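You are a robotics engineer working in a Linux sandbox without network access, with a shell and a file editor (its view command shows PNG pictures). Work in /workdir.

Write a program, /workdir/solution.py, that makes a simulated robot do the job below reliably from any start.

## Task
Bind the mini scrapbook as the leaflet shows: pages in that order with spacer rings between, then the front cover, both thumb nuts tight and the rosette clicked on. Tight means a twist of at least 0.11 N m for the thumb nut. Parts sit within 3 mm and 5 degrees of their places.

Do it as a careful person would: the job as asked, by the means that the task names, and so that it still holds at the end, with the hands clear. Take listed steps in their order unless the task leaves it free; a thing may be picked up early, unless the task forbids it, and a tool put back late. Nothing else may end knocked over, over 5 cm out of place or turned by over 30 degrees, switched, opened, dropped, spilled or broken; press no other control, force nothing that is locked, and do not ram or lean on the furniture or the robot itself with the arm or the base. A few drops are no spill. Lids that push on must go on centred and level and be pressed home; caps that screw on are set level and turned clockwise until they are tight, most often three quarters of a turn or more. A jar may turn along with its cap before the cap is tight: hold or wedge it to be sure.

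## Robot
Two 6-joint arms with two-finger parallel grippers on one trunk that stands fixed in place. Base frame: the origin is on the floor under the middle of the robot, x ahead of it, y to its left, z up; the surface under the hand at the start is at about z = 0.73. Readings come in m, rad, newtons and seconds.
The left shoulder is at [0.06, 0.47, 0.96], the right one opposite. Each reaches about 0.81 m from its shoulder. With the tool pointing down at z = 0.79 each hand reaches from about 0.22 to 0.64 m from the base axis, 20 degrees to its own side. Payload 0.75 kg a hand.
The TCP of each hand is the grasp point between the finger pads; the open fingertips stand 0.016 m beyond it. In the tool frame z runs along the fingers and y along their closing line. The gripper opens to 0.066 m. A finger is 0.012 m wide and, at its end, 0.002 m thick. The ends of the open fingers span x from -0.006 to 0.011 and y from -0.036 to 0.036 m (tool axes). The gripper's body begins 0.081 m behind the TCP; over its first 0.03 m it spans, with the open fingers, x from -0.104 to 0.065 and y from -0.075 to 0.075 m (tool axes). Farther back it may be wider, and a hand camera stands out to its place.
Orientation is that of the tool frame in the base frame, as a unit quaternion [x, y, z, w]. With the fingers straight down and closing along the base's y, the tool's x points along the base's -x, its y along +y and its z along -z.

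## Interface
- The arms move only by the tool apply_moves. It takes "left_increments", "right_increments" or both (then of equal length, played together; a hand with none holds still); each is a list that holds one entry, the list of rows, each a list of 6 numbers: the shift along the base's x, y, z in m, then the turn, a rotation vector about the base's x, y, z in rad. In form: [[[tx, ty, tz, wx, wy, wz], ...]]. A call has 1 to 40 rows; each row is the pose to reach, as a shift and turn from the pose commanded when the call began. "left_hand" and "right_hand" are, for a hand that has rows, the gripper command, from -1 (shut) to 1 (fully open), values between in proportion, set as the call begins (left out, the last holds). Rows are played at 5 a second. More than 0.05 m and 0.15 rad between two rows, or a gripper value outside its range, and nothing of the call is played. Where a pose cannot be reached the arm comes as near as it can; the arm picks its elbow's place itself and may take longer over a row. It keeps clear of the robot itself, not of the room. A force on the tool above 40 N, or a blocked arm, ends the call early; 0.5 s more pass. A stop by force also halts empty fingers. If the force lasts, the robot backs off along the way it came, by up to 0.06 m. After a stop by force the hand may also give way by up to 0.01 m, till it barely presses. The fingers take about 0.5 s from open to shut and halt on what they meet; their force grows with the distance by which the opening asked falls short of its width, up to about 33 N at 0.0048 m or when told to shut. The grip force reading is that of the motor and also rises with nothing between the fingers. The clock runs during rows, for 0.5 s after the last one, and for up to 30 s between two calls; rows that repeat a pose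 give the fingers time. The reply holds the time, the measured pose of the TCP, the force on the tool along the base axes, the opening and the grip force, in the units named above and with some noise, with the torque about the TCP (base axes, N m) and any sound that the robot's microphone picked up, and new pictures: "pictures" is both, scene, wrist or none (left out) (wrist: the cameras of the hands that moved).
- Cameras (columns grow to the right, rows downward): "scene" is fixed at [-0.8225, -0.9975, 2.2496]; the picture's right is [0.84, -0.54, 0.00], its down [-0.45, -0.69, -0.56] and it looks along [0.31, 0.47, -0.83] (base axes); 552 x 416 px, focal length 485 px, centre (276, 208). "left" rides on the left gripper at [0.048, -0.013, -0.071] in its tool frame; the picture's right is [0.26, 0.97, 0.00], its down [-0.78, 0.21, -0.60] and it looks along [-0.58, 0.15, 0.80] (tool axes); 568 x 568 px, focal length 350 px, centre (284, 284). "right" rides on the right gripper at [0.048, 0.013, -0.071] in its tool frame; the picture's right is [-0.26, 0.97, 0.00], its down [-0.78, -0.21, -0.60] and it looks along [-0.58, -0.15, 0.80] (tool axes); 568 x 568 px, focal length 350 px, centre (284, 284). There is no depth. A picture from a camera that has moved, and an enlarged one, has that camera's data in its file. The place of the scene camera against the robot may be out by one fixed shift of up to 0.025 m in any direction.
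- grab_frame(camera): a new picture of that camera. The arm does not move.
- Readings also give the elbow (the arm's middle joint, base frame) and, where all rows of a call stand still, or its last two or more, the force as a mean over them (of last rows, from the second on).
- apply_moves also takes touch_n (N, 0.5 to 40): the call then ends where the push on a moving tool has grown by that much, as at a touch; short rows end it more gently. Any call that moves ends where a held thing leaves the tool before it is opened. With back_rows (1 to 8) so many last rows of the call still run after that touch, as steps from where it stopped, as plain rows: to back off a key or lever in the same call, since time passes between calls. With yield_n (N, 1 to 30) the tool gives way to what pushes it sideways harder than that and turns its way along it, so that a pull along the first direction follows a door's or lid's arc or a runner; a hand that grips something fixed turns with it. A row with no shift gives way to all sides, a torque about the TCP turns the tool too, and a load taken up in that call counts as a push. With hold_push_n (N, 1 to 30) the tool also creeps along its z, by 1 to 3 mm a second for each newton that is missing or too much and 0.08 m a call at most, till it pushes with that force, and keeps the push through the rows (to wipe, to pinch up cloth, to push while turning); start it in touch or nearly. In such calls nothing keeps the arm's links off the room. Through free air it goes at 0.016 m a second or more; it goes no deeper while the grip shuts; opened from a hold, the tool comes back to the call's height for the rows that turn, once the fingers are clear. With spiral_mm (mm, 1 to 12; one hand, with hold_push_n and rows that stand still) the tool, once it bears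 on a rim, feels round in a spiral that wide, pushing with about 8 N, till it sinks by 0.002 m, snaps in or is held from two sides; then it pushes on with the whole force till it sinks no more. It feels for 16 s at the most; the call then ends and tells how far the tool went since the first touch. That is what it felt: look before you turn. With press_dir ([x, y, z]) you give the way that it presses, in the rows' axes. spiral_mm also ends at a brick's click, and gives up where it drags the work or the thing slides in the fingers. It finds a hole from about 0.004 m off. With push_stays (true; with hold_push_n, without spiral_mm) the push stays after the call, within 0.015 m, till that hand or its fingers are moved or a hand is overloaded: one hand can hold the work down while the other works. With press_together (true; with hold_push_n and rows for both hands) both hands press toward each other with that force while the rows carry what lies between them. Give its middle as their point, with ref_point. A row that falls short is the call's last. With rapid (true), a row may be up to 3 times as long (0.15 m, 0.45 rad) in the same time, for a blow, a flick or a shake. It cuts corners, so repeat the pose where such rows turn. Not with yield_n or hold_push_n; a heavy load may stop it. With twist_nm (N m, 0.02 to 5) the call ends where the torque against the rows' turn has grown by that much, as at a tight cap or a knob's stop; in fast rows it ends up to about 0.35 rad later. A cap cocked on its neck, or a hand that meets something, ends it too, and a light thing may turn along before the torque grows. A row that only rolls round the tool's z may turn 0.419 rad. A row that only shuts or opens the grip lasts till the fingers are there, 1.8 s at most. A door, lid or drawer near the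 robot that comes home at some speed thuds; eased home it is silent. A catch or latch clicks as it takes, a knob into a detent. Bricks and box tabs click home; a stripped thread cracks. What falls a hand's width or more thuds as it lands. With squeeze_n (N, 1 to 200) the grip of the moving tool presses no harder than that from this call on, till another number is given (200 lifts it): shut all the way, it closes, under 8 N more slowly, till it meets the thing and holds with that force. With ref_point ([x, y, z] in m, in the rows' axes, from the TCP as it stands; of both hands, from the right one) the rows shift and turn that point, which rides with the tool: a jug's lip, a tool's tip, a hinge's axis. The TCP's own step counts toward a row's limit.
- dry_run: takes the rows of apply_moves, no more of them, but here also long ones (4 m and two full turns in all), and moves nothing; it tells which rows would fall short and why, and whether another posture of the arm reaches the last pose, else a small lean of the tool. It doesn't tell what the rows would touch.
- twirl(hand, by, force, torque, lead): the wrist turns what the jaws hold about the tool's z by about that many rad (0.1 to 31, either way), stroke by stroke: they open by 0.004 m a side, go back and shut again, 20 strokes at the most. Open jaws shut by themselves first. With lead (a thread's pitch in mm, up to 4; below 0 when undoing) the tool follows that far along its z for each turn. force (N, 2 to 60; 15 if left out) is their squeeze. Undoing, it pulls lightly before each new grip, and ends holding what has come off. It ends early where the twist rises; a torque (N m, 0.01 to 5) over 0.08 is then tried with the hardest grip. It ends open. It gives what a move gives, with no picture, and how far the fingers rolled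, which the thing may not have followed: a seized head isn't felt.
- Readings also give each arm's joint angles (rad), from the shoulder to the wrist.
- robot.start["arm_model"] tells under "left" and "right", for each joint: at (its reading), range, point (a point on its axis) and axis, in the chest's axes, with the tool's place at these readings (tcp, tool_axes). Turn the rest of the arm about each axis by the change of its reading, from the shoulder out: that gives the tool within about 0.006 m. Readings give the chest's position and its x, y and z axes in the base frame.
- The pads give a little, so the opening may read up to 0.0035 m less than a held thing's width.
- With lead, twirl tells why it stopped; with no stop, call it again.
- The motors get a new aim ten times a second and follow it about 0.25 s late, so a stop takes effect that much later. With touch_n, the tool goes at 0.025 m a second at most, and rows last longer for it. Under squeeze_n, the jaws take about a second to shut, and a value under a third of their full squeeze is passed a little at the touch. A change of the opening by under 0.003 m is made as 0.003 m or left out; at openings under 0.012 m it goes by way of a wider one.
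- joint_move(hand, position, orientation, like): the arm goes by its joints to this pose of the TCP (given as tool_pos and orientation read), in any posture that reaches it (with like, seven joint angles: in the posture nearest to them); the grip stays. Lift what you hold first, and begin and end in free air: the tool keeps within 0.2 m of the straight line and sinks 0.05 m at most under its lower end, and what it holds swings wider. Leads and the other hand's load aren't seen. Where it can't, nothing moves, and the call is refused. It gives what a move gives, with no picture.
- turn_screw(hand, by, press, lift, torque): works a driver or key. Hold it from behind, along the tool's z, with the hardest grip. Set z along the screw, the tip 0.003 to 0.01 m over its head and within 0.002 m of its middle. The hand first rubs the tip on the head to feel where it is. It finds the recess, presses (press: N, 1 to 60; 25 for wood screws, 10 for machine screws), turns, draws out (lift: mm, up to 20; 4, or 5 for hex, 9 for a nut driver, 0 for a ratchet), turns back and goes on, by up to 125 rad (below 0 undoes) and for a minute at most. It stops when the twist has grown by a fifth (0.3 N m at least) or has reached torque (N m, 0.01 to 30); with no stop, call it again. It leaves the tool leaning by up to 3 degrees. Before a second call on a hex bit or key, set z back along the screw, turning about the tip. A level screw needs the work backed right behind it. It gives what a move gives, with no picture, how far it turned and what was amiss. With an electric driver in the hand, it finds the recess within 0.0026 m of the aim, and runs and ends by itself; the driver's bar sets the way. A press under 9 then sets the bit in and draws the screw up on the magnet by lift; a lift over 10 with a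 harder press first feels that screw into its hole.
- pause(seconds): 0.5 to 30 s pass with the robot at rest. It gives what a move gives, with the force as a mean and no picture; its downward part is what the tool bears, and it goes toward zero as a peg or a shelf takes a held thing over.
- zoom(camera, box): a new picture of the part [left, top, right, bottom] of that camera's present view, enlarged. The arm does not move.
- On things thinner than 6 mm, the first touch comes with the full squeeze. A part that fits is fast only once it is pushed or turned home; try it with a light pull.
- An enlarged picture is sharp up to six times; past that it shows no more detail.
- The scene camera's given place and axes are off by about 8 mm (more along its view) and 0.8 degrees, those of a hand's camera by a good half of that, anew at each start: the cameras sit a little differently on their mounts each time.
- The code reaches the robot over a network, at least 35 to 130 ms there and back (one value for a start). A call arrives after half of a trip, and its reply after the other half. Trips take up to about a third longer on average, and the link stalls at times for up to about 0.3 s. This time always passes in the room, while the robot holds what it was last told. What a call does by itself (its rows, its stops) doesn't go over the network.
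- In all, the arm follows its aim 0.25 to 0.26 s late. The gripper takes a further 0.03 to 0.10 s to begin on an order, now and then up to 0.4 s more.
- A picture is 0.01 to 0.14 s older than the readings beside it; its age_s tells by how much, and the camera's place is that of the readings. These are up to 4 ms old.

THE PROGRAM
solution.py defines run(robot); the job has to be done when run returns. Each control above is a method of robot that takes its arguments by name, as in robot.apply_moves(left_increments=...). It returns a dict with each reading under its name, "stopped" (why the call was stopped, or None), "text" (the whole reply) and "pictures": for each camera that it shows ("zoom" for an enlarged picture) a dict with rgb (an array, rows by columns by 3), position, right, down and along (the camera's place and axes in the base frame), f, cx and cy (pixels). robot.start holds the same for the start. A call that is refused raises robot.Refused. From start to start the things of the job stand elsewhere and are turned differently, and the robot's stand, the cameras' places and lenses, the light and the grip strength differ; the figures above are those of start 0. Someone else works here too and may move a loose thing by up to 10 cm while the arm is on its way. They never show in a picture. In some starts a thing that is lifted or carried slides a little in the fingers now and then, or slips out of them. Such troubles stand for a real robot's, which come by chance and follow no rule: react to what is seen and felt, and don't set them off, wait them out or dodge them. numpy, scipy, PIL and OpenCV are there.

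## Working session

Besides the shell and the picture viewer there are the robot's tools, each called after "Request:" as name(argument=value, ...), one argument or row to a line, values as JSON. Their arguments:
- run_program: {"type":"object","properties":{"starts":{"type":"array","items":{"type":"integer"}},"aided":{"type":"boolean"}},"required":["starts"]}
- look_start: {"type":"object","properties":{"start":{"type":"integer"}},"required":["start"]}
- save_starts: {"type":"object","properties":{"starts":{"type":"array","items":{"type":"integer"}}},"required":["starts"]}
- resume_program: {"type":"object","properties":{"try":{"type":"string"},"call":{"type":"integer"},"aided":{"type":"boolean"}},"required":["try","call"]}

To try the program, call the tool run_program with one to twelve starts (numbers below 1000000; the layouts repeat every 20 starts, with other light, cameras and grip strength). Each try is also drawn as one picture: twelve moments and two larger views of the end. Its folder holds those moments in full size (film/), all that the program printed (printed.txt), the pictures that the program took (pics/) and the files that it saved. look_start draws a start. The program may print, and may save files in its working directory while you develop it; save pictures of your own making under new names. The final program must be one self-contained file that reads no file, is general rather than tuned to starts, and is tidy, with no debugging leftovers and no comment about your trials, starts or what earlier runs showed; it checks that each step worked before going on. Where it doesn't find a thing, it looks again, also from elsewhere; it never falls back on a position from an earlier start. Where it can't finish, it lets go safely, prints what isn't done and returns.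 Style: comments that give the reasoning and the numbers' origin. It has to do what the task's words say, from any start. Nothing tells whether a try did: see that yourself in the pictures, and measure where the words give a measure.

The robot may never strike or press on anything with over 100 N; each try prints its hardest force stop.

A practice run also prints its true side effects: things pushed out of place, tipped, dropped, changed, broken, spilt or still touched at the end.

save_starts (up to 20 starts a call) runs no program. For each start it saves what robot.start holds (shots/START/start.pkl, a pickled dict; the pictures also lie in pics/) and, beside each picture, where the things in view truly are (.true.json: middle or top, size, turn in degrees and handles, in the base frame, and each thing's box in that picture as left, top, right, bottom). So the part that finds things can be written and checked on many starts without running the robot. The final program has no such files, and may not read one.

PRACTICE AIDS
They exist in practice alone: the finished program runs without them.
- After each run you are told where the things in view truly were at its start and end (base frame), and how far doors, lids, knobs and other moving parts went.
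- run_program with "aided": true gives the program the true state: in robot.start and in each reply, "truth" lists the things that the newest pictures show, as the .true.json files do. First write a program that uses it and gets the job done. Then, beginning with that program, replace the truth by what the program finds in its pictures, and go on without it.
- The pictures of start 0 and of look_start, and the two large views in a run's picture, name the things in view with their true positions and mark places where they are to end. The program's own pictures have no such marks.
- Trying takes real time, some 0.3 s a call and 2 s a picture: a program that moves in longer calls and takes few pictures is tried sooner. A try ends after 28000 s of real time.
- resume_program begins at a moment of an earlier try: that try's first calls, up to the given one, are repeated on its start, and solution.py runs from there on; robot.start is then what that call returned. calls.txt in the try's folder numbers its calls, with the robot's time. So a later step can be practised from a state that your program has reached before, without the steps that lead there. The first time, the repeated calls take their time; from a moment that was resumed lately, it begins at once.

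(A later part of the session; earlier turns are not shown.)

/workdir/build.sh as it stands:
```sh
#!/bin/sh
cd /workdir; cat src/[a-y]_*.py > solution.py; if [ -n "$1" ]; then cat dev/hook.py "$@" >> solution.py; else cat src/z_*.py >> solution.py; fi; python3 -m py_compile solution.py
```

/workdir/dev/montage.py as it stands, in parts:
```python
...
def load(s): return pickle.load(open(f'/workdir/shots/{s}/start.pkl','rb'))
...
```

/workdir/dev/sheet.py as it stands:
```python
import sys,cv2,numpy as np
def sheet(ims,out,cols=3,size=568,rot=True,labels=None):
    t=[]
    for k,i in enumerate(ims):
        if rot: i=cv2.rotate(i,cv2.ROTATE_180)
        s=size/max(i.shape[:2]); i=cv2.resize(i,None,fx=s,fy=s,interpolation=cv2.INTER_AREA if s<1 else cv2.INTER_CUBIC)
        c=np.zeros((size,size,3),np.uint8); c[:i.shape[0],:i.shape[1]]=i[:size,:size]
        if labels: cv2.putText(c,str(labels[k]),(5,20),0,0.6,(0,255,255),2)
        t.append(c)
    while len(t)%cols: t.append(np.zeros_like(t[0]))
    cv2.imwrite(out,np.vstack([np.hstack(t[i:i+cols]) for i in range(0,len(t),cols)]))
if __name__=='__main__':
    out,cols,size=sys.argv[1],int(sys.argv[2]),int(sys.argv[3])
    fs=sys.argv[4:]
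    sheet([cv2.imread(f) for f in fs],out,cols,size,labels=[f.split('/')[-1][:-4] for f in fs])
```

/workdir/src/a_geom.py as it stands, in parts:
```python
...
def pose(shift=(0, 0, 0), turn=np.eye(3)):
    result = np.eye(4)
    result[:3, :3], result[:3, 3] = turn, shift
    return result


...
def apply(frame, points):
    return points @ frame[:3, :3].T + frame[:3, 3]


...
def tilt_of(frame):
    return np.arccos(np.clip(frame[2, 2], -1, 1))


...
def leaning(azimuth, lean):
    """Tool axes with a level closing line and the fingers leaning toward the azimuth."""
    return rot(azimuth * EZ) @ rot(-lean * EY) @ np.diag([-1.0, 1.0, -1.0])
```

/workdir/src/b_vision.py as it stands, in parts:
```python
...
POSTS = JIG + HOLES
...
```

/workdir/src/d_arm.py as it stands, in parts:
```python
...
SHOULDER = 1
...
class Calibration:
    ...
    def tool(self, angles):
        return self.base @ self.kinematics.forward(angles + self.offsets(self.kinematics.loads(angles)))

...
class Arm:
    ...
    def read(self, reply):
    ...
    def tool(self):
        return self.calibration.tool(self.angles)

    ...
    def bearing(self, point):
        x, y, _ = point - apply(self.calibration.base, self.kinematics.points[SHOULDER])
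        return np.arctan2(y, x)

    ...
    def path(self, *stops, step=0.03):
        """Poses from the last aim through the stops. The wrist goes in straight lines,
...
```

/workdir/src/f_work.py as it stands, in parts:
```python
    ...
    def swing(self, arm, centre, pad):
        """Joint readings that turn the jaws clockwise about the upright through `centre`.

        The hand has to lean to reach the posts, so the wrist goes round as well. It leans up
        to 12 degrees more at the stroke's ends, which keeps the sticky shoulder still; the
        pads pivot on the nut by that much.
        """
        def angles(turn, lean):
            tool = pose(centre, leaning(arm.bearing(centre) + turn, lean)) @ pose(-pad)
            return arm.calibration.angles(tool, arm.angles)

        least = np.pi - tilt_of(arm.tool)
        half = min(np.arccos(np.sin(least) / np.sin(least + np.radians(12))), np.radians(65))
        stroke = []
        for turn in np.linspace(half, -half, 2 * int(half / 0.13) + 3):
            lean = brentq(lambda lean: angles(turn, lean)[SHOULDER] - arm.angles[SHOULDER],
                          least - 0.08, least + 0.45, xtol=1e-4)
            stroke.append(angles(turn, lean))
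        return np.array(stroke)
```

```bash
cd /workdir; python3 - <<'E'
s=open('src/f_work.py').read()
i=s.index('        def angles(turn, lean):')
s=s[:i]+'''        least = np.pi - tilt_of(arm.tool)
        leans = np.linspace(max(least - 0.1, 0.0), least + 0.19, 10)
        stroke = {}
        for way in (1, -1):
            for count in range(10):
                azimuth = arm.bearing(centre) + way * count * 0.125
                options = np.array([arm.calibration.angles(pose(centre, leaning(azimuth, lean)) @ pose(-pad),
                                                           arm.angles) for lean in leans])
                # The more the hand leans, the farther back the shoulder stands.
                back = np.maximum.accumulate(arm.angles[SHOULDER] - options[:, SHOULDER])
                if back[-1] < 0:
                    break
                stroke[-way * count] = [np.interp(0, back, joint) for joint in options.T]
        return np.array([stroke[count] for count in sorted(stroke)])
'''
open('src/f_work.py','w').write(s)
E
sed -i '/^from scipy.optimize import brentq/d' src/a_geom.py
./build.sh dev/x4.py; cat > dev/t12.py <<'E'
import pickle,numpy as np,sys,time
sys.path.insert(0,'/workdir'); from solution import *
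job=pickle.load(open('runs/019_start0/jobend.pkl','rb')); A=job.left
c=POSTS[1]+[0,0,.0615]; pad=np.array([.0039,0,.0124])
A.angles=A.calibration.angles(pose(c,leaning(A.bearing(c),.3))@pose(-pad),A.angles)
t=time.time(); S=job.swing(A,c,pad); print(time.time()-t)
for q in S:
    T=A.calibration.tool(q); print(q,(apply(T,pad)-c)*1e3,180-np.degrees(tilt_of(T)),np.degrees(np.arcsin(T[2,1])))
E
python3 dev/t12.py
```

```text
0.16369223594665527
[ 0.89  0.91  1.   -0.41  0.98  1.05] [0.01 0.01 0.  ] 26.337764880919508 0.002160695847297392
[ 0.86  0.91  0.98 -0.3   0.98  0.84] [0.01 0.   0.  ] 22.46977375517963 0.0013525230097178648
[ 0.84  0.91  0.97 -0.22  0.98  0.65] [ 0.06  0.01 -0.01] 20.214185061154495 0.008889939794044842
[ 0.82  0.91  0.96 -0.15  0.99  0.48] [ 0.01 -0.    0.  ] 18.757332868067493 0.0016193039616750502
[ 0.81  0.91  0.96 -0.1   0.99  0.32] [ 0.07 -0.02 -0.02] 17.878795995131327 0.007771165832268227
[ 0.8   0.91  0.96 -0.04  0.99  0.16] [ 0.04 -0.02 -0.01] 17.369104403657587 0.0027910790189636264
[ 0.78  0.91  0.95  0.    0.99 -0.  ] [ 0.02 -0.02 -0.  ] 17.198298519028185 9.656424739478445e-05
[ 0.77  0.91  0.95  0.05  0.99 -0.16] [ 0.02 -0.04 -0.01] 17.354789934013098 -0.002407388438581631
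[ 0.75  0.91  0.96  0.11  0.99 -0.32] [ 0.02 -0.07 -0.02] 17.84926076029012 -0.007312908497008243
[ 0.74  0.91  0.96  0.16  0.99 -0.48] [ 0.   -0.02 -0.  ] 18.71115091359792 -0.0024228607323292127
[ 0.72  0.91  0.96  0.23  0.99 -0.66] [-0.01 -0.06 -0.01] 20.139756855892415 -0.00951735657121222
[ 0.7   0.91  0.97  0.31  0.98 -0.84] [-0.01 -0.02 -0.  ] 22.354263658449355 -0.003933061805427819
[ 0.67  0.91  0.99  0.42  0.98 -1.05] [-0.01 -0.01  0.  ] 26.114478139984215 -0.002230264447166513
```

Request:
resume_program(
  try="019_start0",
  call=797,
  aided=true,
)

```text
start 0: the program ran to its end; ended at 1256 s after 203 calls; force stops 0; side effects: none; picture: runs/022_start0/film.png
truly, at the start (base frame, m): photo page middle [0.433, -0.22, 0.759], turned -90.0 degrees; spacer ring middle [0.333, 0.3, 0.757], turned -90.0 degrees; spacer ring middle [0.333, -0.34, 0.757], turned -90.0 degrees; photo page middle [0.533, 0.17, 0.759], turned -90.0 degrees; spacer ring middle [0.383, 0.3, 0.757], turned -90.0 degrees; spacer ring middle [0.383, -0.34, 0.757], turned -90.0 degrees; photo page middle [0.333, -0.22, 0.759], turned -90.0 degrees; spacer ring middle [0.433, -0.34, 0.757], turned -90.0 degrees; photo page middle [0.333, 0.17, 0.759], turned -90.0 degrees; spacer ring middle [0.483, -0.34, 0.757], turned -90.0 degrees; photo page middle [0.533, -0.22, 0.759], turned -90.0 degrees; spacer ring middle [0.533, -0.34, 0.757], turned -90.0 degrees; front cover middle [0.433, 0.17, 0.758], turned -90.0 degrees; thumb nut middle [0.358, 0.045, 0.753], turned 90.0 degrees; thumb nut middle [0.34, -0.013, 0.753], turned 114.0 degrees; snap rosette middle [0.358, -0.082, 0.757], turned 90.0 degrees
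truly, at the end (base frame, m): photo page middle [0.478, -0.026, 0.755], turned -90.0 degrees; photo page middle [0.478, -0.025, 0.764], turned -90.0 degrees; spacer ring middle [0.497, 0.03, 0.766], turned -78.0 degrees; photo page middle [0.476, -0.025, 0.773], turned -91.0 degrees; spacer ring middle [0.496, 0.03, 0.775], turned -120.0 degrees; photo page middle [0.475, -0.025, 0.782], turned -92.0 degrees; spacer ring middle [0.497, 0.03, 0.783], turned -129.0 degrees; photo page middle [0.475, -0.025, 0.791], turned -92.0 degrees; spacer ring middle [0.497, 0.03, 0.792], turned -143.0 degrees; spacer ring middle [0.458, 0.031, 0.792], turned -72.0 degrees; front cover middle [0.479, -0.025, 0.799], turned -89.0 degrees; thumb nut middle [0.497, 0.031, 0.804], turned -154.0 degrees; snap rosette middle [0.358, -0.082, 0.757], turned 90.0 degrees; back cover middle [0.478, -0.026, 0.778], turned -89.0 degrees; binding board middle [0.433, -0.02, 0.744], turned -90.0 degrees; mini scrapbook leaflet middle [0.743, -0.128, 0.863], turned -82.0 degrees
64 F [ 5.3 -1.6  1.5] M [0.22, 0.06, -0.02] e [ -3.42 -18.01   0.13  12.56  -1.27 -12.07]
      [([0.496, 0.03, 0.806], 25.0, 1), ([0.477, -0.026, 0.779], -91.0, 1)]
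 back 1179 [-3.03 -2.49 -3.05] w 0.0272 F [ 3.5 -4.3  1.6] M [-0.05, 0.05, 0.0] e [ -0.16 -16.1    1.4  -14.08   2.8   10.42]
turn sq12 1185 [ 0.39  2.65 -2.64] w 0.0172 F [ 3.9 -1.8  1.9] M [0.2, -0.01, 0.01] e [ -1.42 -15.9    3.48  13.87  -6.99 -13.09]
      [([0.497, 0.029, 0.808], -51.0, 2), ([0.478, -0.026, 0.78], -91.0, 2)]
 back 1190 [-3.55 -1.34 -3.16] w 0.0272 F [ 3.3 -5.4  1.9] M [0.13, 0.15, 0.09] e [ -0.28 -15.56   0.81 -13.81  -3.06   5.24]
turn sq12 1196 [ 1.09  3.84 -4.15] w 0.0164 F [1.6 0.7 1.3] M [0.08, -0.2, 0.09] e [  0.92 -17.39   1.19  12.58  -4.46 -10.21]
      [([0.498, 0.029, 0.806], -105.0, 1), ([0.478, -0.026, 0.779], -91.0, 1)]
 back 1201 [-3.73 -2.12 -3.34] w 0.0272 F [ 5.1 -4.9  1.5] M [0.08, 0.1, 0.06] e [ -2.39 -18.11   4.31 -10.1   -5.06   3.97]
turn sq12 1207 [-0.65  1.78 -5.12] w 0.0168 F [ 1.  -0.8  1. ] M [0.01, -0.27, 0.06] e [ -5.9  -17.81  -0.08  20.43   0.75 -15.1 ]
      [([0.496, 0.03, 0.805], -118.0, 1), ([0.477, -0.026, 0.779], -90.0, 1)]
 back 1213 [-4.04 -1.69 -4.45] w 0.0268 F [ 4.9 -6.1  2.6] M [0.12, 0.13, 0.08] e [ -1.37 -15.52  -4.57 -10.56   3.83  -0.09]
turn sq16 1218 [ 0.99  4.08 -4.15] w 0.0164 F [ 5.9 -1.8  1.9] M [0.29, 0.15, -0.04] e [  0.25 -16.98   1.31  16.39  -5.24 -16.  ]
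      [([0.498, 0.029, 0.806], -148.0, 1), ([0.478, -0.026, 0.779], -91.0, 1)]
 back 1224 [-3.34 -2.34 -3.45] w 0.0272 F [ 4.8 -4.7  2.4] M [-0.04, 0.06, 0.04] e [ -1.48 -18.85   5.56 -12.09  -3.6    5.63]
turn sq22 1230 [ 1.76  6.89 -4.58] w 0.016 F [5.  0.2 4.4] M [0.31, 0.16, -0.05] e [  5.63 -14.57  -4.86  12.67  -6.04 -11.1 ]
      [([0.499, 0.029, 0.806], -156.0, 1), ([0.478, -0.026, 0.779], -91.0, 1)]
 back 1236 [-2.93 -1.54 -3.25] w 0.0268 F [ 3.9 -4.9  2.3] M [0.16, 0.17, 0.09] e [ -0.01 -16.97   2.58 -12.1   -1.99   6.53]
turn sq33 1241 [ 1.8   9.26 -6.21] w 0.0152 F [-0.3  5.3  2.6] M [0.4, 0.23, 0.05] e [  6.96 -17.86  -0.32  23.35 -16.1  -24.88]
      [([0.499, 0.03, 0.805], -156.0, 1), ([0.478, -0.026, 0.779], -92.0, 1)]
 back 1247 [-3.54 -3.16 -2.64] w 0.0272 F [ 3.9 -3.3  1.2] M [-0.19, -0.02, -0.02] e [ -2.22 -17.99   6.56 -13.31  -3.16   7.87]
turn sq33 1252 [ 2.19 10.54 -7.61] w 0.0144 F [2.4 5.1 4. ] M [0.32, 0.23, 0.07] e [  8.8  -17.23  -6.44  22.44 -10.62 -27.54]
      [([0.503, 0.03, 0.805], -155.0, 5), ([0.48, -0.026, 0.781], -91.0, 5)]
```

```bash
cd /workdir; cat runs/022_start0/printed.txt | cut -c1-200
```

```text
lean 17.45915590261646
nut [-74.67  64.89   0.  ] 0.8585858585858585 48
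closed 0.0168 [-0.2  -0.99 -0.    0.02 -0.77  0.23]
held [ 6.31 -0.07 19.26] 0.0168
in [ 0.81  0.04 -5.19]
[([0.498, 0.031, 0.809], 91.0, 0), ([0.478, -0.025, 0.778], -91.0, 0)]
pad [ 4.69 -0.   12.73] e [-3.41  0.23 -0.01 -1.16 -6.07 -2.42]
13 [ 0.91  0.89  1.05 -0.48  0.93  1.11] [ 0.78  0.89  0.99  0.    0.94 -0.  ] [ 0.66  0.89  1.04  0.49  0.93 -1.11]
first 873 [ 0.54  0.32 -0.01] w 0.0168 F [ 6.4 -4.1  4.3] M [0.21, 0.05, -0.07] e [ -2.7  -13.09   3.92   5.99  -2.69  -4.22]
[([0.497, 0.031, 0.809], 50.0, 0), ([0.478, -0.025, 0.778], -91.0, 0)]
 back 878 [-3.5  -2.46 -1.23] w 0.0268 F [ 3.1 -3.9  2.5] M [0.17, 0.15, 0.12] e [ -2.15 -13.59   2.24 -10.61  -3.23   2.47]
turn sq8 884 [ 0.02  1.7  -2.42] w 0.0164 F [ 4.6 -1.   3.6] M [0.14, 0.13, -0.08] e [ -3.1  -13.98  -0.51  12.04  -0.75 -12.03]
      [([0.497, 0.029, 0.812], -18.0, 2), ([0.477, -0.026, 0.78], -91.0, 2)]
 back 890 [-4.83 -1.67 -4.54] w 0.0272 F [ 4.  -5.7  2. ] M [0.16, 0.15, 0.1] e [ -2.96 -14.92  -6.12  -8.79   2.23  -2.42]
turn sq8 896 [ 0.23  3.23 -4.04] w 0.0164 F [ 5.2 -0.3  2. ] M [0.16, 0.01, -0.02] e [ -1.41 -14.53  -4.09  13.45   0.54  -8.46]
      [([0.497, 0.029, 0.811], -107.0, 1), ([0.478, -0.026, 0.78], -91.0, 1)]
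 back 901 [-3.91 -3.39 -1.93] w 0.0272 F [ 3.8 -3.4  0.9] M [-0.17, -0.06, -0.09] e [ -3.28 -15.35   3.18 -11.07  -1.24   0.97]
turn sq8 908 [ 0.44  1.17 -0.52] w 0.0164 F [ 3.7 -0.8  3.2] M [0.22, 0.14, -0.1] e [ -4.2  -15.05   9.39  18.52  -9.84 -18.65]
      [([0.497, 0.028, 0.814], 162.0, 3), ([0.478, -0.026, 0.781], -91.0, 3)]
 back 913 [-3.31 -2.79 -2.33] w 0.0272 F [0.5 0.5 2.8] M [-0.11, -0.01, -0.05] e [ -1.52 -14.94   0.96 -11.49   2.     5.99]
turn sq8 919 [ 0.63  0.42 -0.52] w 0.0164 F [-0.5  0.4  0.8] M [0.07, -0.24, 0.09] e [ -4.13 -16.72  11.61  15.06  -9.29 -15.42]
      [([0.498, 0.028, 0.814], 71.0, 3), ([0.478, -0.026, 0.781], -91.0, 3)]
 back 924 [-4.1  -1.55 -4.74] w 0.0272 F [ 4.5 -5.7  2.3] M [0.14, 0.12, 0.15] e [ -2.89 -17.13  -3.28  -5.25   1.01  -3.73]
turn sq8 930 [ 0.    2.02 -2.93] w 0.0164 F [ 5.9 -3.3  1.1] M [0.15, 0.09, -0.05] e [ -2.86 -14.86  -0.09  13.01  -1.67 -15.32]
      [([0.497, 0.029, 0.811], -18.0, 1), ([0.477, -0.026, 0.78], -91.0, 1)]
 back 936 [-3.7  -1.83 -3.74] w 0.0272 F [ 3.6 -5.   1. ] M [-0.03, 0.06, 0.02] e [ -2.42 -16.9   -0.16  -7.07  -0.9    2.89]
turn sq8 942 [ 0.35  0.24 -0.11] w 0.0164 F [ 1.9 -1.1  2.4] M [0.16, 0.0, -0.02] e [ -5.74 -14.67   9.59  18.77  -7.27 -22.77]
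      [([0.497, 0.027, 0.814], -109.0, 3), ([0.478, -0.027, 0.782], -91.0, 3)]
 back 947 [-4.34 -1.28 -5.96] w 0.0272 F [ 4.1 -6.8  1.3] M [0.17, 0.13, 0.13] e [ -1.68 -16.8   -7.42  -8.29   6.05  -0.81]
turn sq8 954 [ 0.13  2.54 -3.53] w 0.0164 F [ 4.8 -1.7  2.5] M [0.24, 0.14, -0.07] e [ -2.52 -15.18  -1.05  14.55  -1.12 -10.98]
      [([0.497, 0.029, 0.811], 162.0, 1), ([0.477, -0.026, 0.78], -91.0, 1)]
 back 959 [-3.23 -0.87 -4.96] w 0.0272 F [ 4.6 -5.1  0.9] M [0.11, 0.17, 0.03] e [  0.34 -16.66  -4.1  -10.01   3.83   3.27]
turn sq8 965 [ 0.03  2.08 -3.43] w 0.0164 F [ 1.  -0.1  1.8] M [0.11, -0.21, 0.07] e [ -4.2  -16.36   2.58  19.29  -3.19 -18.9 ]
      [([0.497, 0.029, 0.811], 71.0, 2), ([0.477, -0.026, 0.78], -91.0, 2)]
 back 970 [-3.84 -1.96 -4.45] w 0.0272 F [ 4.4 -5.4  0.9] M [0.14, 0.17, 0.09] e [ -1.75 -17.89   0.1  -10.49   0.3    2.8 ]
turn sq8 976 [-0.29  2.66 -3.63] w 0.0164 F [ 5.8 -2.7  1.5] M [0.15, 0.1, -0.06] e [ -2.85 -15.07  -1.14  15.44  -2.83 -12.14]
      [([0.497, 0.029, 0.81], -19.0, 1), ([0.477, -0.026, 0.78], -91.0, 1)]
 back 982 [-3.08 -2.34 -1.92] w 0.0272 F [ 3.7 -4.3  2.7] M [0.1, 0.12, 0.06] e [ -2.27 -15.68   3.22  -7.25  -2.77   2.39]
turn sq8 988 [ 0.41  1.33 -1.93] w 0.0164 F [ 5.  -1.1  2.8] M [0.12, 0.06, -0.05] e [ -3.09 -17.23   8.11  14.23  -7.99 -12.89]
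      [([0.497, 0.029, 0.81], -109.0, 2), ([0.477, -0.026, 0.78], -91.0, 2)]
 back 994 [-4.24 -1.31 -6.16] w 0.0272 F [ 2.1 -1.5  0.8] M [-0.01, 0.04, -0.03] e [ -0.98 -15.87  -9.98  -9.23   9.98   1.24]
turn sq8 1000 [ 0.97  1.55 -1.92] w 0.0164 F [ 2.2 -0.7  0.9] M [0.07, -0.17, 0.08] e [ -3.7  -16.07   6.39  18.56  -4.01 -16.09]
      [([0.498, 0.028, 0.812], 161.0, 2), ([0.478, -0.026, 0.781], -91.0, 2)]
 back 1005 [-3.86 -1.16 -4.76] w 0.0272 F [ 4.6 -6.   2.4] M [0.16, 0.13, 0.09] e [ -0.37 -16.39  -3.28 -12.4    1.72   4.47]
turn sq8 1011 [ 0.32  3.32 -4.74] w 0.0164 F [ 5.  -2.   2.2] M [0.24, 0.13, -0.08] e [ -1.32 -15.28  -5.13  13.22   2.7  -10.34]
      [([0.497, 0.03, 0.808], 70.0, 1), ([0.478, -0.026, 0.779], -91.0, 1)]
 back 1016 [-4.01 -2.46 -3.83] w 0.0272 F [-0.5  0.6  1.7] M [-0.1, 0.01, 0.01] e [ -3.08 -17.01  -0.3   -7.85   0.79   2.2 ]
turn sq8 1023 [ 0.43  1.94 -3.13] w 0.0164 F [ 3.1 -0.5  1.1] M [0.1, -0.15, 0.08] e [ -3.05 -17.02   4.01  15.77  -3.76 -13.34]
      [([0.497, 0.029, 0.809], -20.0, 1), ([0.478, -0.026, 0.78], -91.0, 1)]
 back 1028 [-2.9  -2.14 -2.94] w 0.0272 F [ 4.2 -4.6  2.6] M [0.06, 0.1, 0.06] e [ -1.28 -17.68   4.24  -9.36  -2.31   4.15]
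turn sq8 1034 [ 0.11  1.72 -2.93] w 0.0164 F [ 3.7 -1.8  2. ] M [0.09, -0.07, 0.04] e [ -2.85 -16.79   3.69  12.83  -4.55 -10.39]
      [([0.497, 0.029, 0.809], -110.0, 1), ([0.477, -0.026, 0.78], -91.0, 1)]
 back 1039 [-3.33 -1.64 -3.85] w 0.0272 F [ 4.7 -3.9  2.2] M [0.1, 0.13, 0.06] e [ -0.35 -16.33  -0.81 -11.91   1.61  10.93]
turn sq8 1046 [ 0.22  1.48 -2.33] w 0.0164 F [ 2.9 -1.   2.5] M [0.12, -0.05, 0.03] e [ -3.85 -18.12   9.48  17.82  -9.77 -14.45]
      [([0.497, 0.029, 0.81], 160.0, 2), ([0.477, -0.026, 0.78], -91.0, 2)]
 back 1050 [-2.16 -1.94 -2.46] w 0.0272 F [ 3.4 -4.2  2.1] M [0.0, 0.1, 0.01] e [  1.72 -18.08   8.27 -17.61  -4.02  14.45]
turn sq8 1057 [-0.1   1.42 -3.22] w 0.0164 F [ 4.6 -2.   1. ] M [0.14, 0.08, -0.09] e [ -3.67 -16.93   2.9   13.13  -2.76 -13.7 ]
      [([0.497, 0.03, 0.808], 71.0, 1), ([0.477, -0.026, 0.779], -91.0, 1)]
 back 1063 [-3.99 -1.87 -4.37] w 0.0272 F [-1.4  2.   1.7] M [-0.25, 0.0, -0.09] e [ -0.14 -16.51  -0.95 -17.01   1.61  11.63]
turn sq8 1069 [ 0.3   1.39 -1.62] w 0.0164 F [ 4.5 -1.4  2.4] M [0.12, 0.14, -0.06] e [ -2.55 -14.91   3.7   10.72  -4.55 -12.32]
      [([0.497, 0.029, 0.809], -19.0, 2), ([0.477, -0.026, 0.78], -91.0, 1)]
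 back 1074 [-3.79 -3.17 -2.62] w 0.0272 F [ 2.5 -2.   3.2] M [-0.07, 0.05, 0.01] e [ -3.61 -16.08   1.49  -7.49   0.73   2.02]
turn sq8 1080 [ 0.53  1.15 -0.82] w 0.0164 F [3.1 0.  3.3] M [0.22, 0.11, -0.05] e [ -4.25 -15.07   8.25  18.39  -7.71 -22.35]
      [([0.497, 0.028, 0.81], -109.0, 2), ([0.478, -0.027, 0.781], -91.0, 2)]
 back 1085 [-3.63 -2.17 -3.35] w 0.0272 F [ 3.6 -5.3  2.8] M [0.16, 0.14, 0.11] e [ -1.13 -15.33  -1.18 -12.16   2.26   8.24]
turn sq8 1091 [-0.22  2.43 -4.03] w 0.0164 F [ 5.3 -2.4  2.6] M [0.21, 0.06, -0.07] e [ -2.37 -16.63  -0.07  12.68  -2.76 -11.65]
      [([0.497, 0.03, 0.807], 161.0, 1), ([0.477, -0.026, 0.779], -91.0, 1)]
 back 1097 [-3.81 -1.97 -4.74] w 0.0272 F [0.5 0.6 1. ] M [-0.14, 0.01, -0.04] e [ -2.47 -17.93  -1.71  -6.65   2.26  -2.72]
turn sq8 1103 [ 0.12  1.11 -1.72] w 0.0164 F [0.9 0.1 1. ] M [0.06, -0.12, 0.07] e [ -3.85 -14.73   3.45  13.32  -3.3  -14.63]
      [([0.497, 0.028, 0.809], 71.0, 2), ([0.478, -0.026, 0.781], -91.0, 2)]
 back 1108 [-3.84 -1.89 -4.25] w 0.0272 F [ 4.2 -4.9  1.1] M [0.13, 0.15, 0.09] e [ -1.19 -16.04  -2.83 -11.31   3.25   2.9 ]
turn sq8 1115 [-0.12  2.   -3.53] w 0.0164 F [ 4.2 -1.7  2.3] M [0.17, 0.07, -0.06] e [ -2.16 -16.67   0.97  10.07  -3.02  -8.88]
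      [([0.497, 0.029, 0.807], -20.0, 1), ([0.477, -0.026, 0.78], -91.0, 1)]
 back 1119 [-3.74 -1.57 -4.95] w 0.0272 F [ 4.8 -6.5  1.7] M [0.15, 0.16, 0.13] e [ -1.16 -17.65  -2.16  -9.95   2.35   2.26]
turn sq8 1126 [ 0.53  2.43 -3.63] w 0.0164 F [ 4.3 -1.7  3.4] M [0.2, 0.04, -0.03] e [ -2.22 -16.54   1.16  14.58  -1.54 -12.45]
      [([0.497, 0.029, 0.807], -109.0, 1), ([0.478, -0.026, 0.78], -91.0, 1)]
 back 1131 [-4.43 -1.05 -5.75] w 0.0272 F [ 2.3 -1.9  0.9] M [0.01, 0.11, 0.0] e [ -2.05 -16.8   -6.69  -7.42   3.49  -0.91]
turn sq8 1137 [ 0.63  1.66 -1.73] w 0.0164 F [ 4.6 -1.8  3.5] M [0.19, 0.13, -0.02] e [ -3.26 -16.27   7.51  17.25  -7.47 -15.95]
      [([0.497, 0.029, 0.808], 161.0, 2), ([0.478, -0.026, 0.78], -91.0, 2)]
 back 1142 [-3.74 -2.17 -3.25] w 0.0272 F [ 3.6 -3.7  1.4] M [0.02, 0.1, 0.01] e [ -1.27 -15.38  -0.56 -12.57   1.03   6.59]
turn sq8 1149 [-0.62  1.29 -3.62] w 0.0172 F [ 4.1 -2.   1.9] M [0.13, 0.02, -0.06] e [ -3.71 -16.64   0.43  10.13  -1.44 -11.5 ]
      [([0.496, 0.029, 0.807], 84.0, 1), ([0.477, -0.026, 0.779], -91.0, 1)]
 back 1155 [-3.83 -1.33 -4.55] w 0.0272 F [ 4.9 -5.   1.9] M [0.15, 0.16, 0.07] e [ -1.41 -17.04  -1.91  -9.42   0.16   4.45]
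turn sq8 1161 [-0.2   1.85 -4.13] w 0.0164 F [ 5.7 -3.5  1.8] M [0.15, 0.06, -0.06] e [ -4.05 -17.74   2.33  16.42  -2.43 -16.82]
      [([0.496, 0.03, 0.806], 71.0, 1), ([0.477, -0.026, 0.779], -91.0, 1)]
 back 1167 [-3.68 -2.62 -2.62] w 0.0272 F [ 3.4 -5.   2. ] M [0.15, 0.13, 0.11] e [ -3.91 -17.47   4.23  -5.53  -4.54   0.13]
turn sq12 1174 [-0.52  1.93 -4.73] w 0.0164 F [ 5.3 -1.6  1.5] M [0.22, 0.06, -0.02] e [ -3.42 -18.01   0.13  12.56  -1.27 -12.07]
      [([0.496, 0.03, 0.806], 25.0, 1), ([0.477, -0.026, 0.779], -91.0, 1)]
 back 1179 [-3.03 -2.49 -3.05] w 0.0272 F [ 3.5 -4.3  1.6] M [-0.05, 0.05, 0.0] e [ -0.16 -16.1    1.4  -14.08   2.8   10.42]
turn sq12 1185 [ 0.39  2.65 -2.64] w 0.0172 F [ 3.9 -1.8  1.9] M [0.2, -0.01, 0.01] e [ -1.42 -15.9    3.48  13.87  -6.99 -13.09]
      [([0.497, 0.029, 0.808], -51.0, 2), ([0.478, -0.026, 0.78], -91.0, 2)]
 back 1190 [-3.55 -1.34 -3.16] w 0.0272 F [ 3.3 -5.4  1.9] M [0.13, 0.15, 0.09] e [ -0.28 -15.56   0.81 -13.81  -3.06   5.24]
turn sq12 1196 [ 1.09  3.84 -4.15] w 0.0164 F [1.6 0.7 1.3] M [0.08, -0.2, 0.09] e [  0.92 -17.39   1.19  12.58  -4.46 -10.21]
      [([0.498, 0.029, 0.806], -105.0, 1), ([0.478, -0.026, 0.779], -91.0, 1)]
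 back 1201 [-3.73 -2.12 -3.34] w 0.0272 F [ 5.1 -4.9  1.5] M [0.08, 0.1, 0.06] e [ -2.39 -18.11   4.31 -10.1   -5.06   3.97]
turn sq12 1207 [-0.65  1.78 -5.12] w 0.0168 F [ 1.  -0.8  1. ] M [0.01, -0.27, 0.06] e [ -5.9  -17.81  -0.08  20.43   0.75 -15.1 ]
      [([0.496, 0.03, 0.805], -118.0, 1), ([0.477, -0.026, 0.779], -90.0, 1)]
 back 1213 [-4.04 -1.69 -4.45] w 0.0268 F [ 4.9 -6.1  2.6] M [0.12, 0.13, 0.08] e [ -1.37 -15.52  -4.57 -10.56   3.83  -0.09]
turn sq16 1218 [ 0.99  4.08 -4.15] w 0.0164 F [ 5.9 -1.8  1.9] M [0.29, 0.15, -0.04] e [  0.25 -16.98   1.31  16.39  -5.24 -16.  ]
      [([0.498, 0.029, 0.806], -148.0, 1), ([0.478, -0.026, 0.779], -91.0, 1)]
 back 1224 [-3.34 -2.34 -3.45] w 0.0272 F [ 4.8 -4.7  2.4] M [-0.04, 0.06, 0.04] e [ -1.48 -18.85   5.56 -12.09  -3.6    5.63]
turn sq22 1230 [ 1.76  6.89 -4.58] w 0.016 F [5.  0.2 4.4] M [0.31, 0.16, -0.05] e [  5.63 -14.57  -4.86  12.67  -6.04 -11.1 ]
      [([0.499, 0.029, 0.806], -156.0, 1), ([0.478, -0.026, 0.779], -91.0, 1)]
 back 1236 [-2.93 -1.54 -3.25] w 0.0268 F [ 3.9 -4.9  2.3] M [0.16, 0.17, 0.09] e [ -0.01 -16.97   2.58 -12.1   -1.99   6.53]
turn sq33 1241 [ 1.8   9.26 -6.21] w 0.0152 F [-0.3  5.3  2.6] M [0.4, 0.23, 0.05] e [  6.96 -17.86  -0.32  23.35 -16.1  -24.88]
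      [([0.499, 0.03, 0.805], -156.0, 1), ([0.478, -0.026, 0.779], -92.0, 1)]
 back 1247 [-3.54 -3.16 -2.64] w 0.0272 F [ 3.9 -3.3  1.2] M [-0.19, -0.02, -0.02] e [ -2.22 -17.99   6.56 -13.31  -3.16   7.87]
turn sq33 1252 [ 2.19 10.54 -7.61] w 0.0144 F [2.4 5.1 4. ] M [0.32, 0.23, 0.07] e [  8.8  -17.23  -6.44  22.44 -10.62 -27.54]
      [([0.503, 0.03, 0.805], -155.0, 5), ([0.48, -0.026, 0.781], -91.0, 5)]
```

View /workdir/runs/022_start0/film.png

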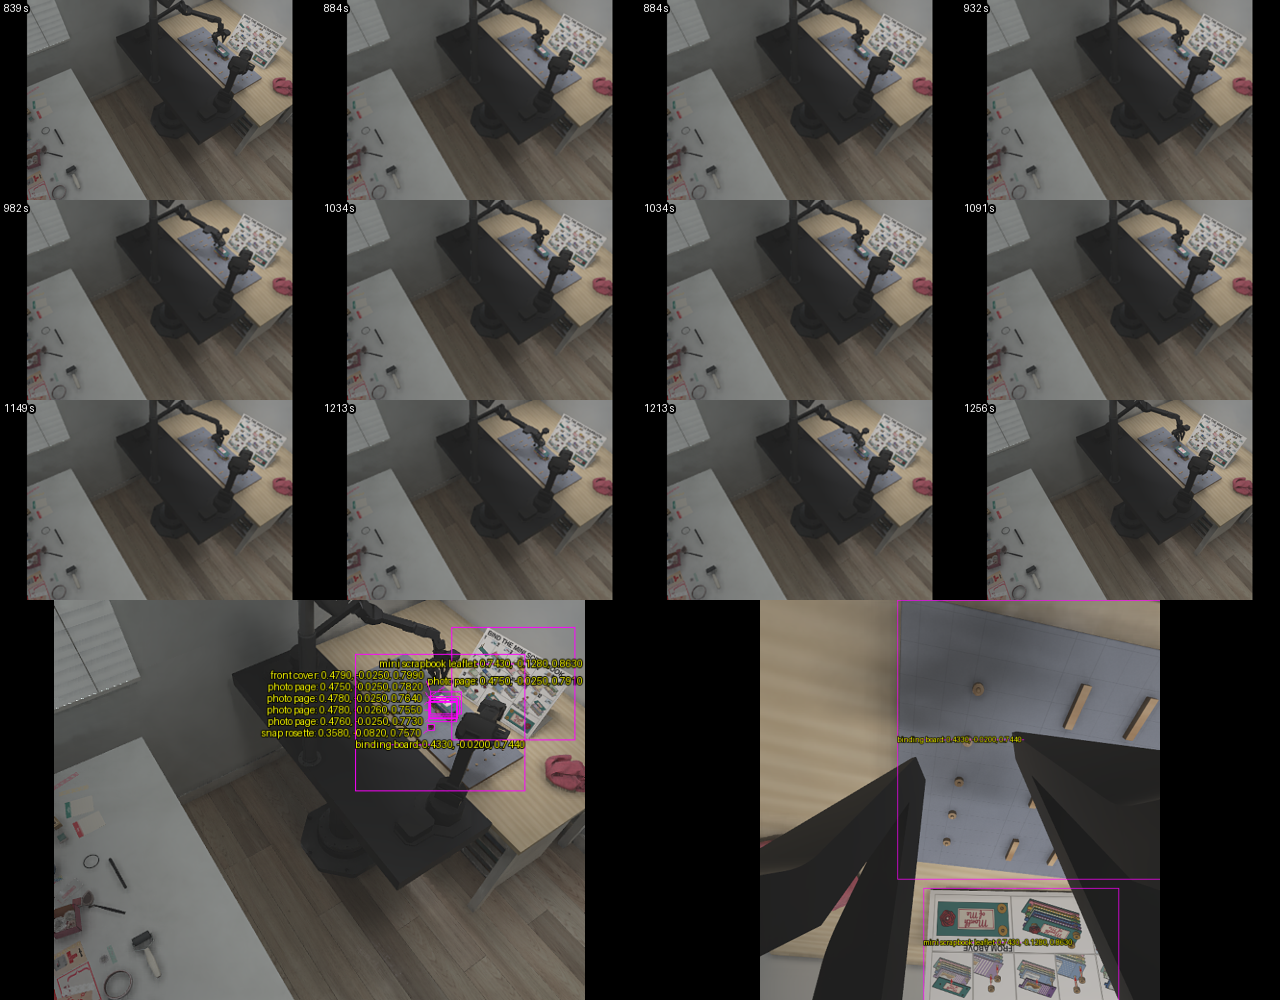

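```bash
cd /workdir; ls -l --time-style=full-iso runs/022_start0 runs/022_start0/pics solution.py | awk '{print $7,$9}' | head -70
```

```text
20:09:18.536989845 solution.py
 
 
 
00:00:00.000000000 calls.txt
20:58:31.832090451 film
00:00:00.000000000 film.png
20:58:09.708089517 job.pkl
20:58:09.623287610 pics
20:58:09.704089517 pics.pkl
20:57:56.356088954 printed.txt
20:09:37.831966699 s00_pre.png
20:10:07.403967947 s01_hoverz.png
20:47:26.260062378 s02_stuck.png
20:53:12.296076973 s03_stuck.png
20:54:23.676079984 s04_stuck.png
20:55:44.184083379 s05_stuck.png
20:56:48.432086089 s06_stuck.png
20:57:58.456089043 s07_stuck.png
20:58:09.696089517 s08_end.png
20:09:32.828552268 solution.py
 
 
 
00:00:00.000000000 1000_left.json
00:00:00.000000000 1000_left.png
00:00:00.000000000 1005_left.json
00:00:00.000000000 1005_left.png
00:00:00.000000000 1011_left.json
00:00:00.000000000 1011_left.png
00:00:00.000000000 1016_left.json
00:00:00.000000000 1016_left.png
00:00:00.000000000 1017_zoom.json
00:00:00.000000000 1017_zoom.png
00:00:00.000000000 1022_left.json
00:00:00.000000000 1022_left.png
00:00:00.000000000 1027_left.json
00:00:00.000000000 1027_left.png
00:00:00.000000000 1032_left.json
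00:00:00.000000000 1032_left.png
00:00:00.000000000 1037_left.json
00:00:00.000000000 1037_left.png
00:00:00.000000000 1038_zoom.json
00:00:00.000000000 1038_zoom.png
00:00:00.000000000 1044_left.json
00:00:00.000000000 1044_left.png
00:00:00.000000000 1045_zoom.json
00:00:00.000000000 1045_zoom.png
00:00:00.000000000 1050_left.json
00:00:00.000000000 1050_left.png
00:00:00.000000000 1051_zoom.json
00:00:00.000000000 1051_zoom.png
00:00:00.000000000 1056_left.json
00:00:00.000000000 1056_left.png
00:00:00.000000000 1057_zoom.json
00:00:00.000000000 1057_zoom.png
00:00:00.000000000 1062_left.json
00:00:00.000000000 1062_left.png
00:00:00.000000000 1063_zoom.json
00:00:00.000000000 1063_zoom.png
00:00:00.000000000 1066_left.json
00:00:00.000000000 1066_left.png
00:00:00.000000000 858_left.json
00:00:00.000000000 858_left.png
00:00:00.000000000 870_zoom.json
00:00:00.000000000 870_zoom.png
00:00:00.000000000 883_left.json
00:00:00.000000000 883_left.png
00:00:00.000000000 885_left.json
00:00:00.000000000 885_left.png
```

```bash
cd /workdir; for d in runs/005_start*; do ls -l --time-style=full-iso $d | awk '{print $7,$9}' | grep -v '^00:00' | sort | sed -n '2,3p;$p'; tail -1 $d/calls.txt; echo; done; ls -l --time-style=full-iso runs/019_start0 | awk '{print $7,$9}' | grep -v '^00:00' | sort | grep -E 'job|solution'; nproc; ps aux --sort=-%cpu | head -5
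```

```text
17:46:53.406769376 solution.py
17:46:53.671605477 printed.txt
17:49:36.331612338 film
156 174.8 s zoom

17:46:53.121239612 solution.py
17:46:53.404987485 printed.txt
17:49:44.595612687 film
156 179.3 s zoom

17:46:53.316766852 solution.py
17:46:53.579605473 printed.txt
17:49:46.087612750 film
158 174.0 s zoom

19:03:43.553800928 solution.py
19:05:03.566560828 job1.pkl
19:06:22.508553341 job2.pkl
19:07:22.323877625 job3.pkl
19:08:07.365024000 job4.pkl
19:09:19.955113481 job5.pkl
19:10:19.569454260 job6.pkl
19:11:21.560347830 job7.pkl
19:12:03.297526792 job8.pkl
19:13:15.267682569 job9.pkl
19:14:05.991966770 job10.pkl
19:15:32.640237716 job11.pkl
19:16:44.272713951 job12.pkl
19:18:37.743636982 job13.pkl
19:19:43.797708148 job14.pkl
19:20:44.623669424 job15.pkl
19:21:35.155304387 job16.pkl
19:21:37.278968556 jobend.pkl
2
USER       PID %CPU %MEM    VSZ   RSS TTY      STAT START   TIME COMMAND
root         1  0.2  0.3  65396 13156 ?        S<Ll 16:58   0:33 /process_api --firecracker-init --addr 0.0.0.0:2024 --max-ws-buffer-size 32768 --block-local-connections --log-vsock-port 5002 --control-vsock-port 5001 --listen-vsock-port 2024 --tcp-readiness-only --auth-required
root      3264  0.1  0.0      0     0 ?        I    19:41   0:09 [kdamond.0]
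root      3633  0.0  0.0      0     0 ?        I    20:58   0:00 [kworker/1:0-events]
```

```bash
cd /workdir; python3 dev/sheet.py dev/a.png 3 520 runs/022_start0/s0[0-8]*.png; sed -n 826,850p runs/022_start0/calls.txt
```

```text
826 872.9 s grab_frame
827 874.7 s apply_moves
828 878.3 s apply_moves
829 880.7 s apply_moves
830 884.3 s apply_moves
831 884.4 s grab_frame
832 886.2 s apply_moves
833 889.8 s apply_moves
834 892.4 s apply_moves
835 896.0 s apply_moves
836 896.1 s grab_frame
837 897.7 s apply_moves
838 901.3 s apply_moves
839 904.1 s apply_moves
840 907.7 s apply_moves
841 907.8 s grab_frame
842 909.4 s apply_moves
843 913.0 s apply_moves
844 915.6 s apply_moves
845 919.2 s apply_moves
846 919.3 s grab_frame
847 920.5 s apply_moves
848 924.1 s apply_moves
849 926.7 s apply_moves
850 930.3 s apply_moves
```

View /workdir/dev/a.png

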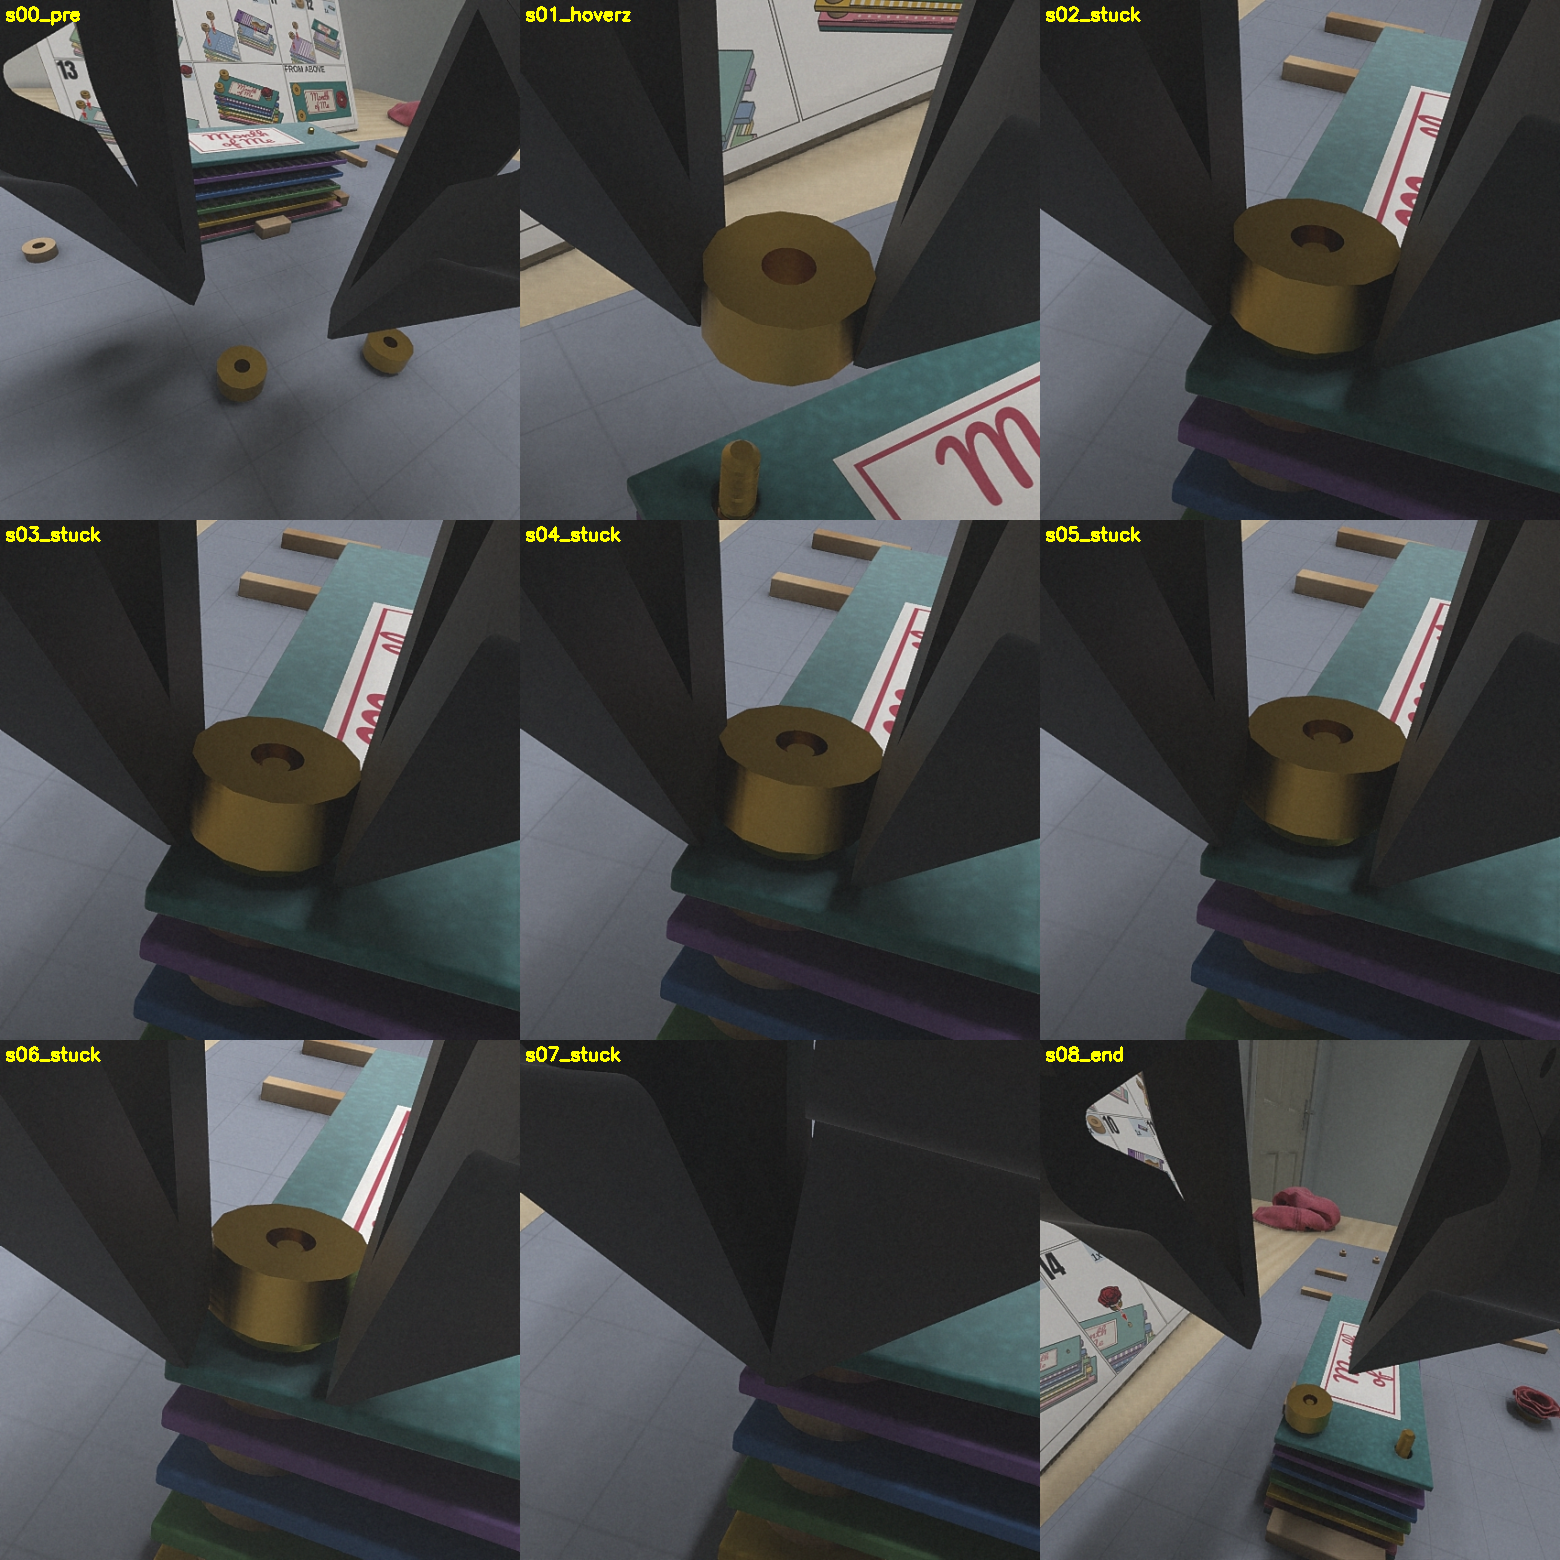

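```bash
cd /workdir
ls runs/019_start0/*.png | xargs -n1 basename | tr '\n' ' '; cd runs/019_start0; python3 ../../dev/sheet.py ../../dev/a.png 4 450 s00* s01* s02* s03* s14* s15* s16* s17* s70* s71* s72* s73*
```

```text
film.png s00_pre.png s01_hover.png s02_in.png s03_after.png s04_pre.png s05_hover.png s06_hoverz.png s07_in.png s08_after.png s09_pre.png s10_hover.png s11_hoverz.png s12_in.png s13_after.png s14_pre.png s15_hover.png s16_in.png s17_after.png s18_pre.png s19_hover.png s20_hoverz.png s21_in.png s22_after.png s23_pre.png s24_hover.png s25_hoverz.png s26_in.png s27_after.png s28_pre.png s29_hover.png s30_in.png s31_after.png s32_pre.png s33_hover.png s34_hoverz.png s35_in.png s36_after.png s37_pre.png s38_hover.png s39_hoverz.png s40_in.png s41_after.png s42_pre.png s43_hover.png s44_in.png s45_after.png s46_pre.png s47_hover.png s48_hoverz.png s49_in.png s50_after.png s51_pre.png s52_hover.png s53_hoverz.png s54_in.png s55_after.png s56_pre.png s57_hover.png s58_in.png s59_after.png s60_pre.png s61_hover.png s62_hoverz.png s63_in.png s64_after.png s65_pre.png s66_hover.png s67_hoverz.png s68_in.png s69_after.png s70_pre.png s71_hover.png s72_in.png s73_after.png 
```

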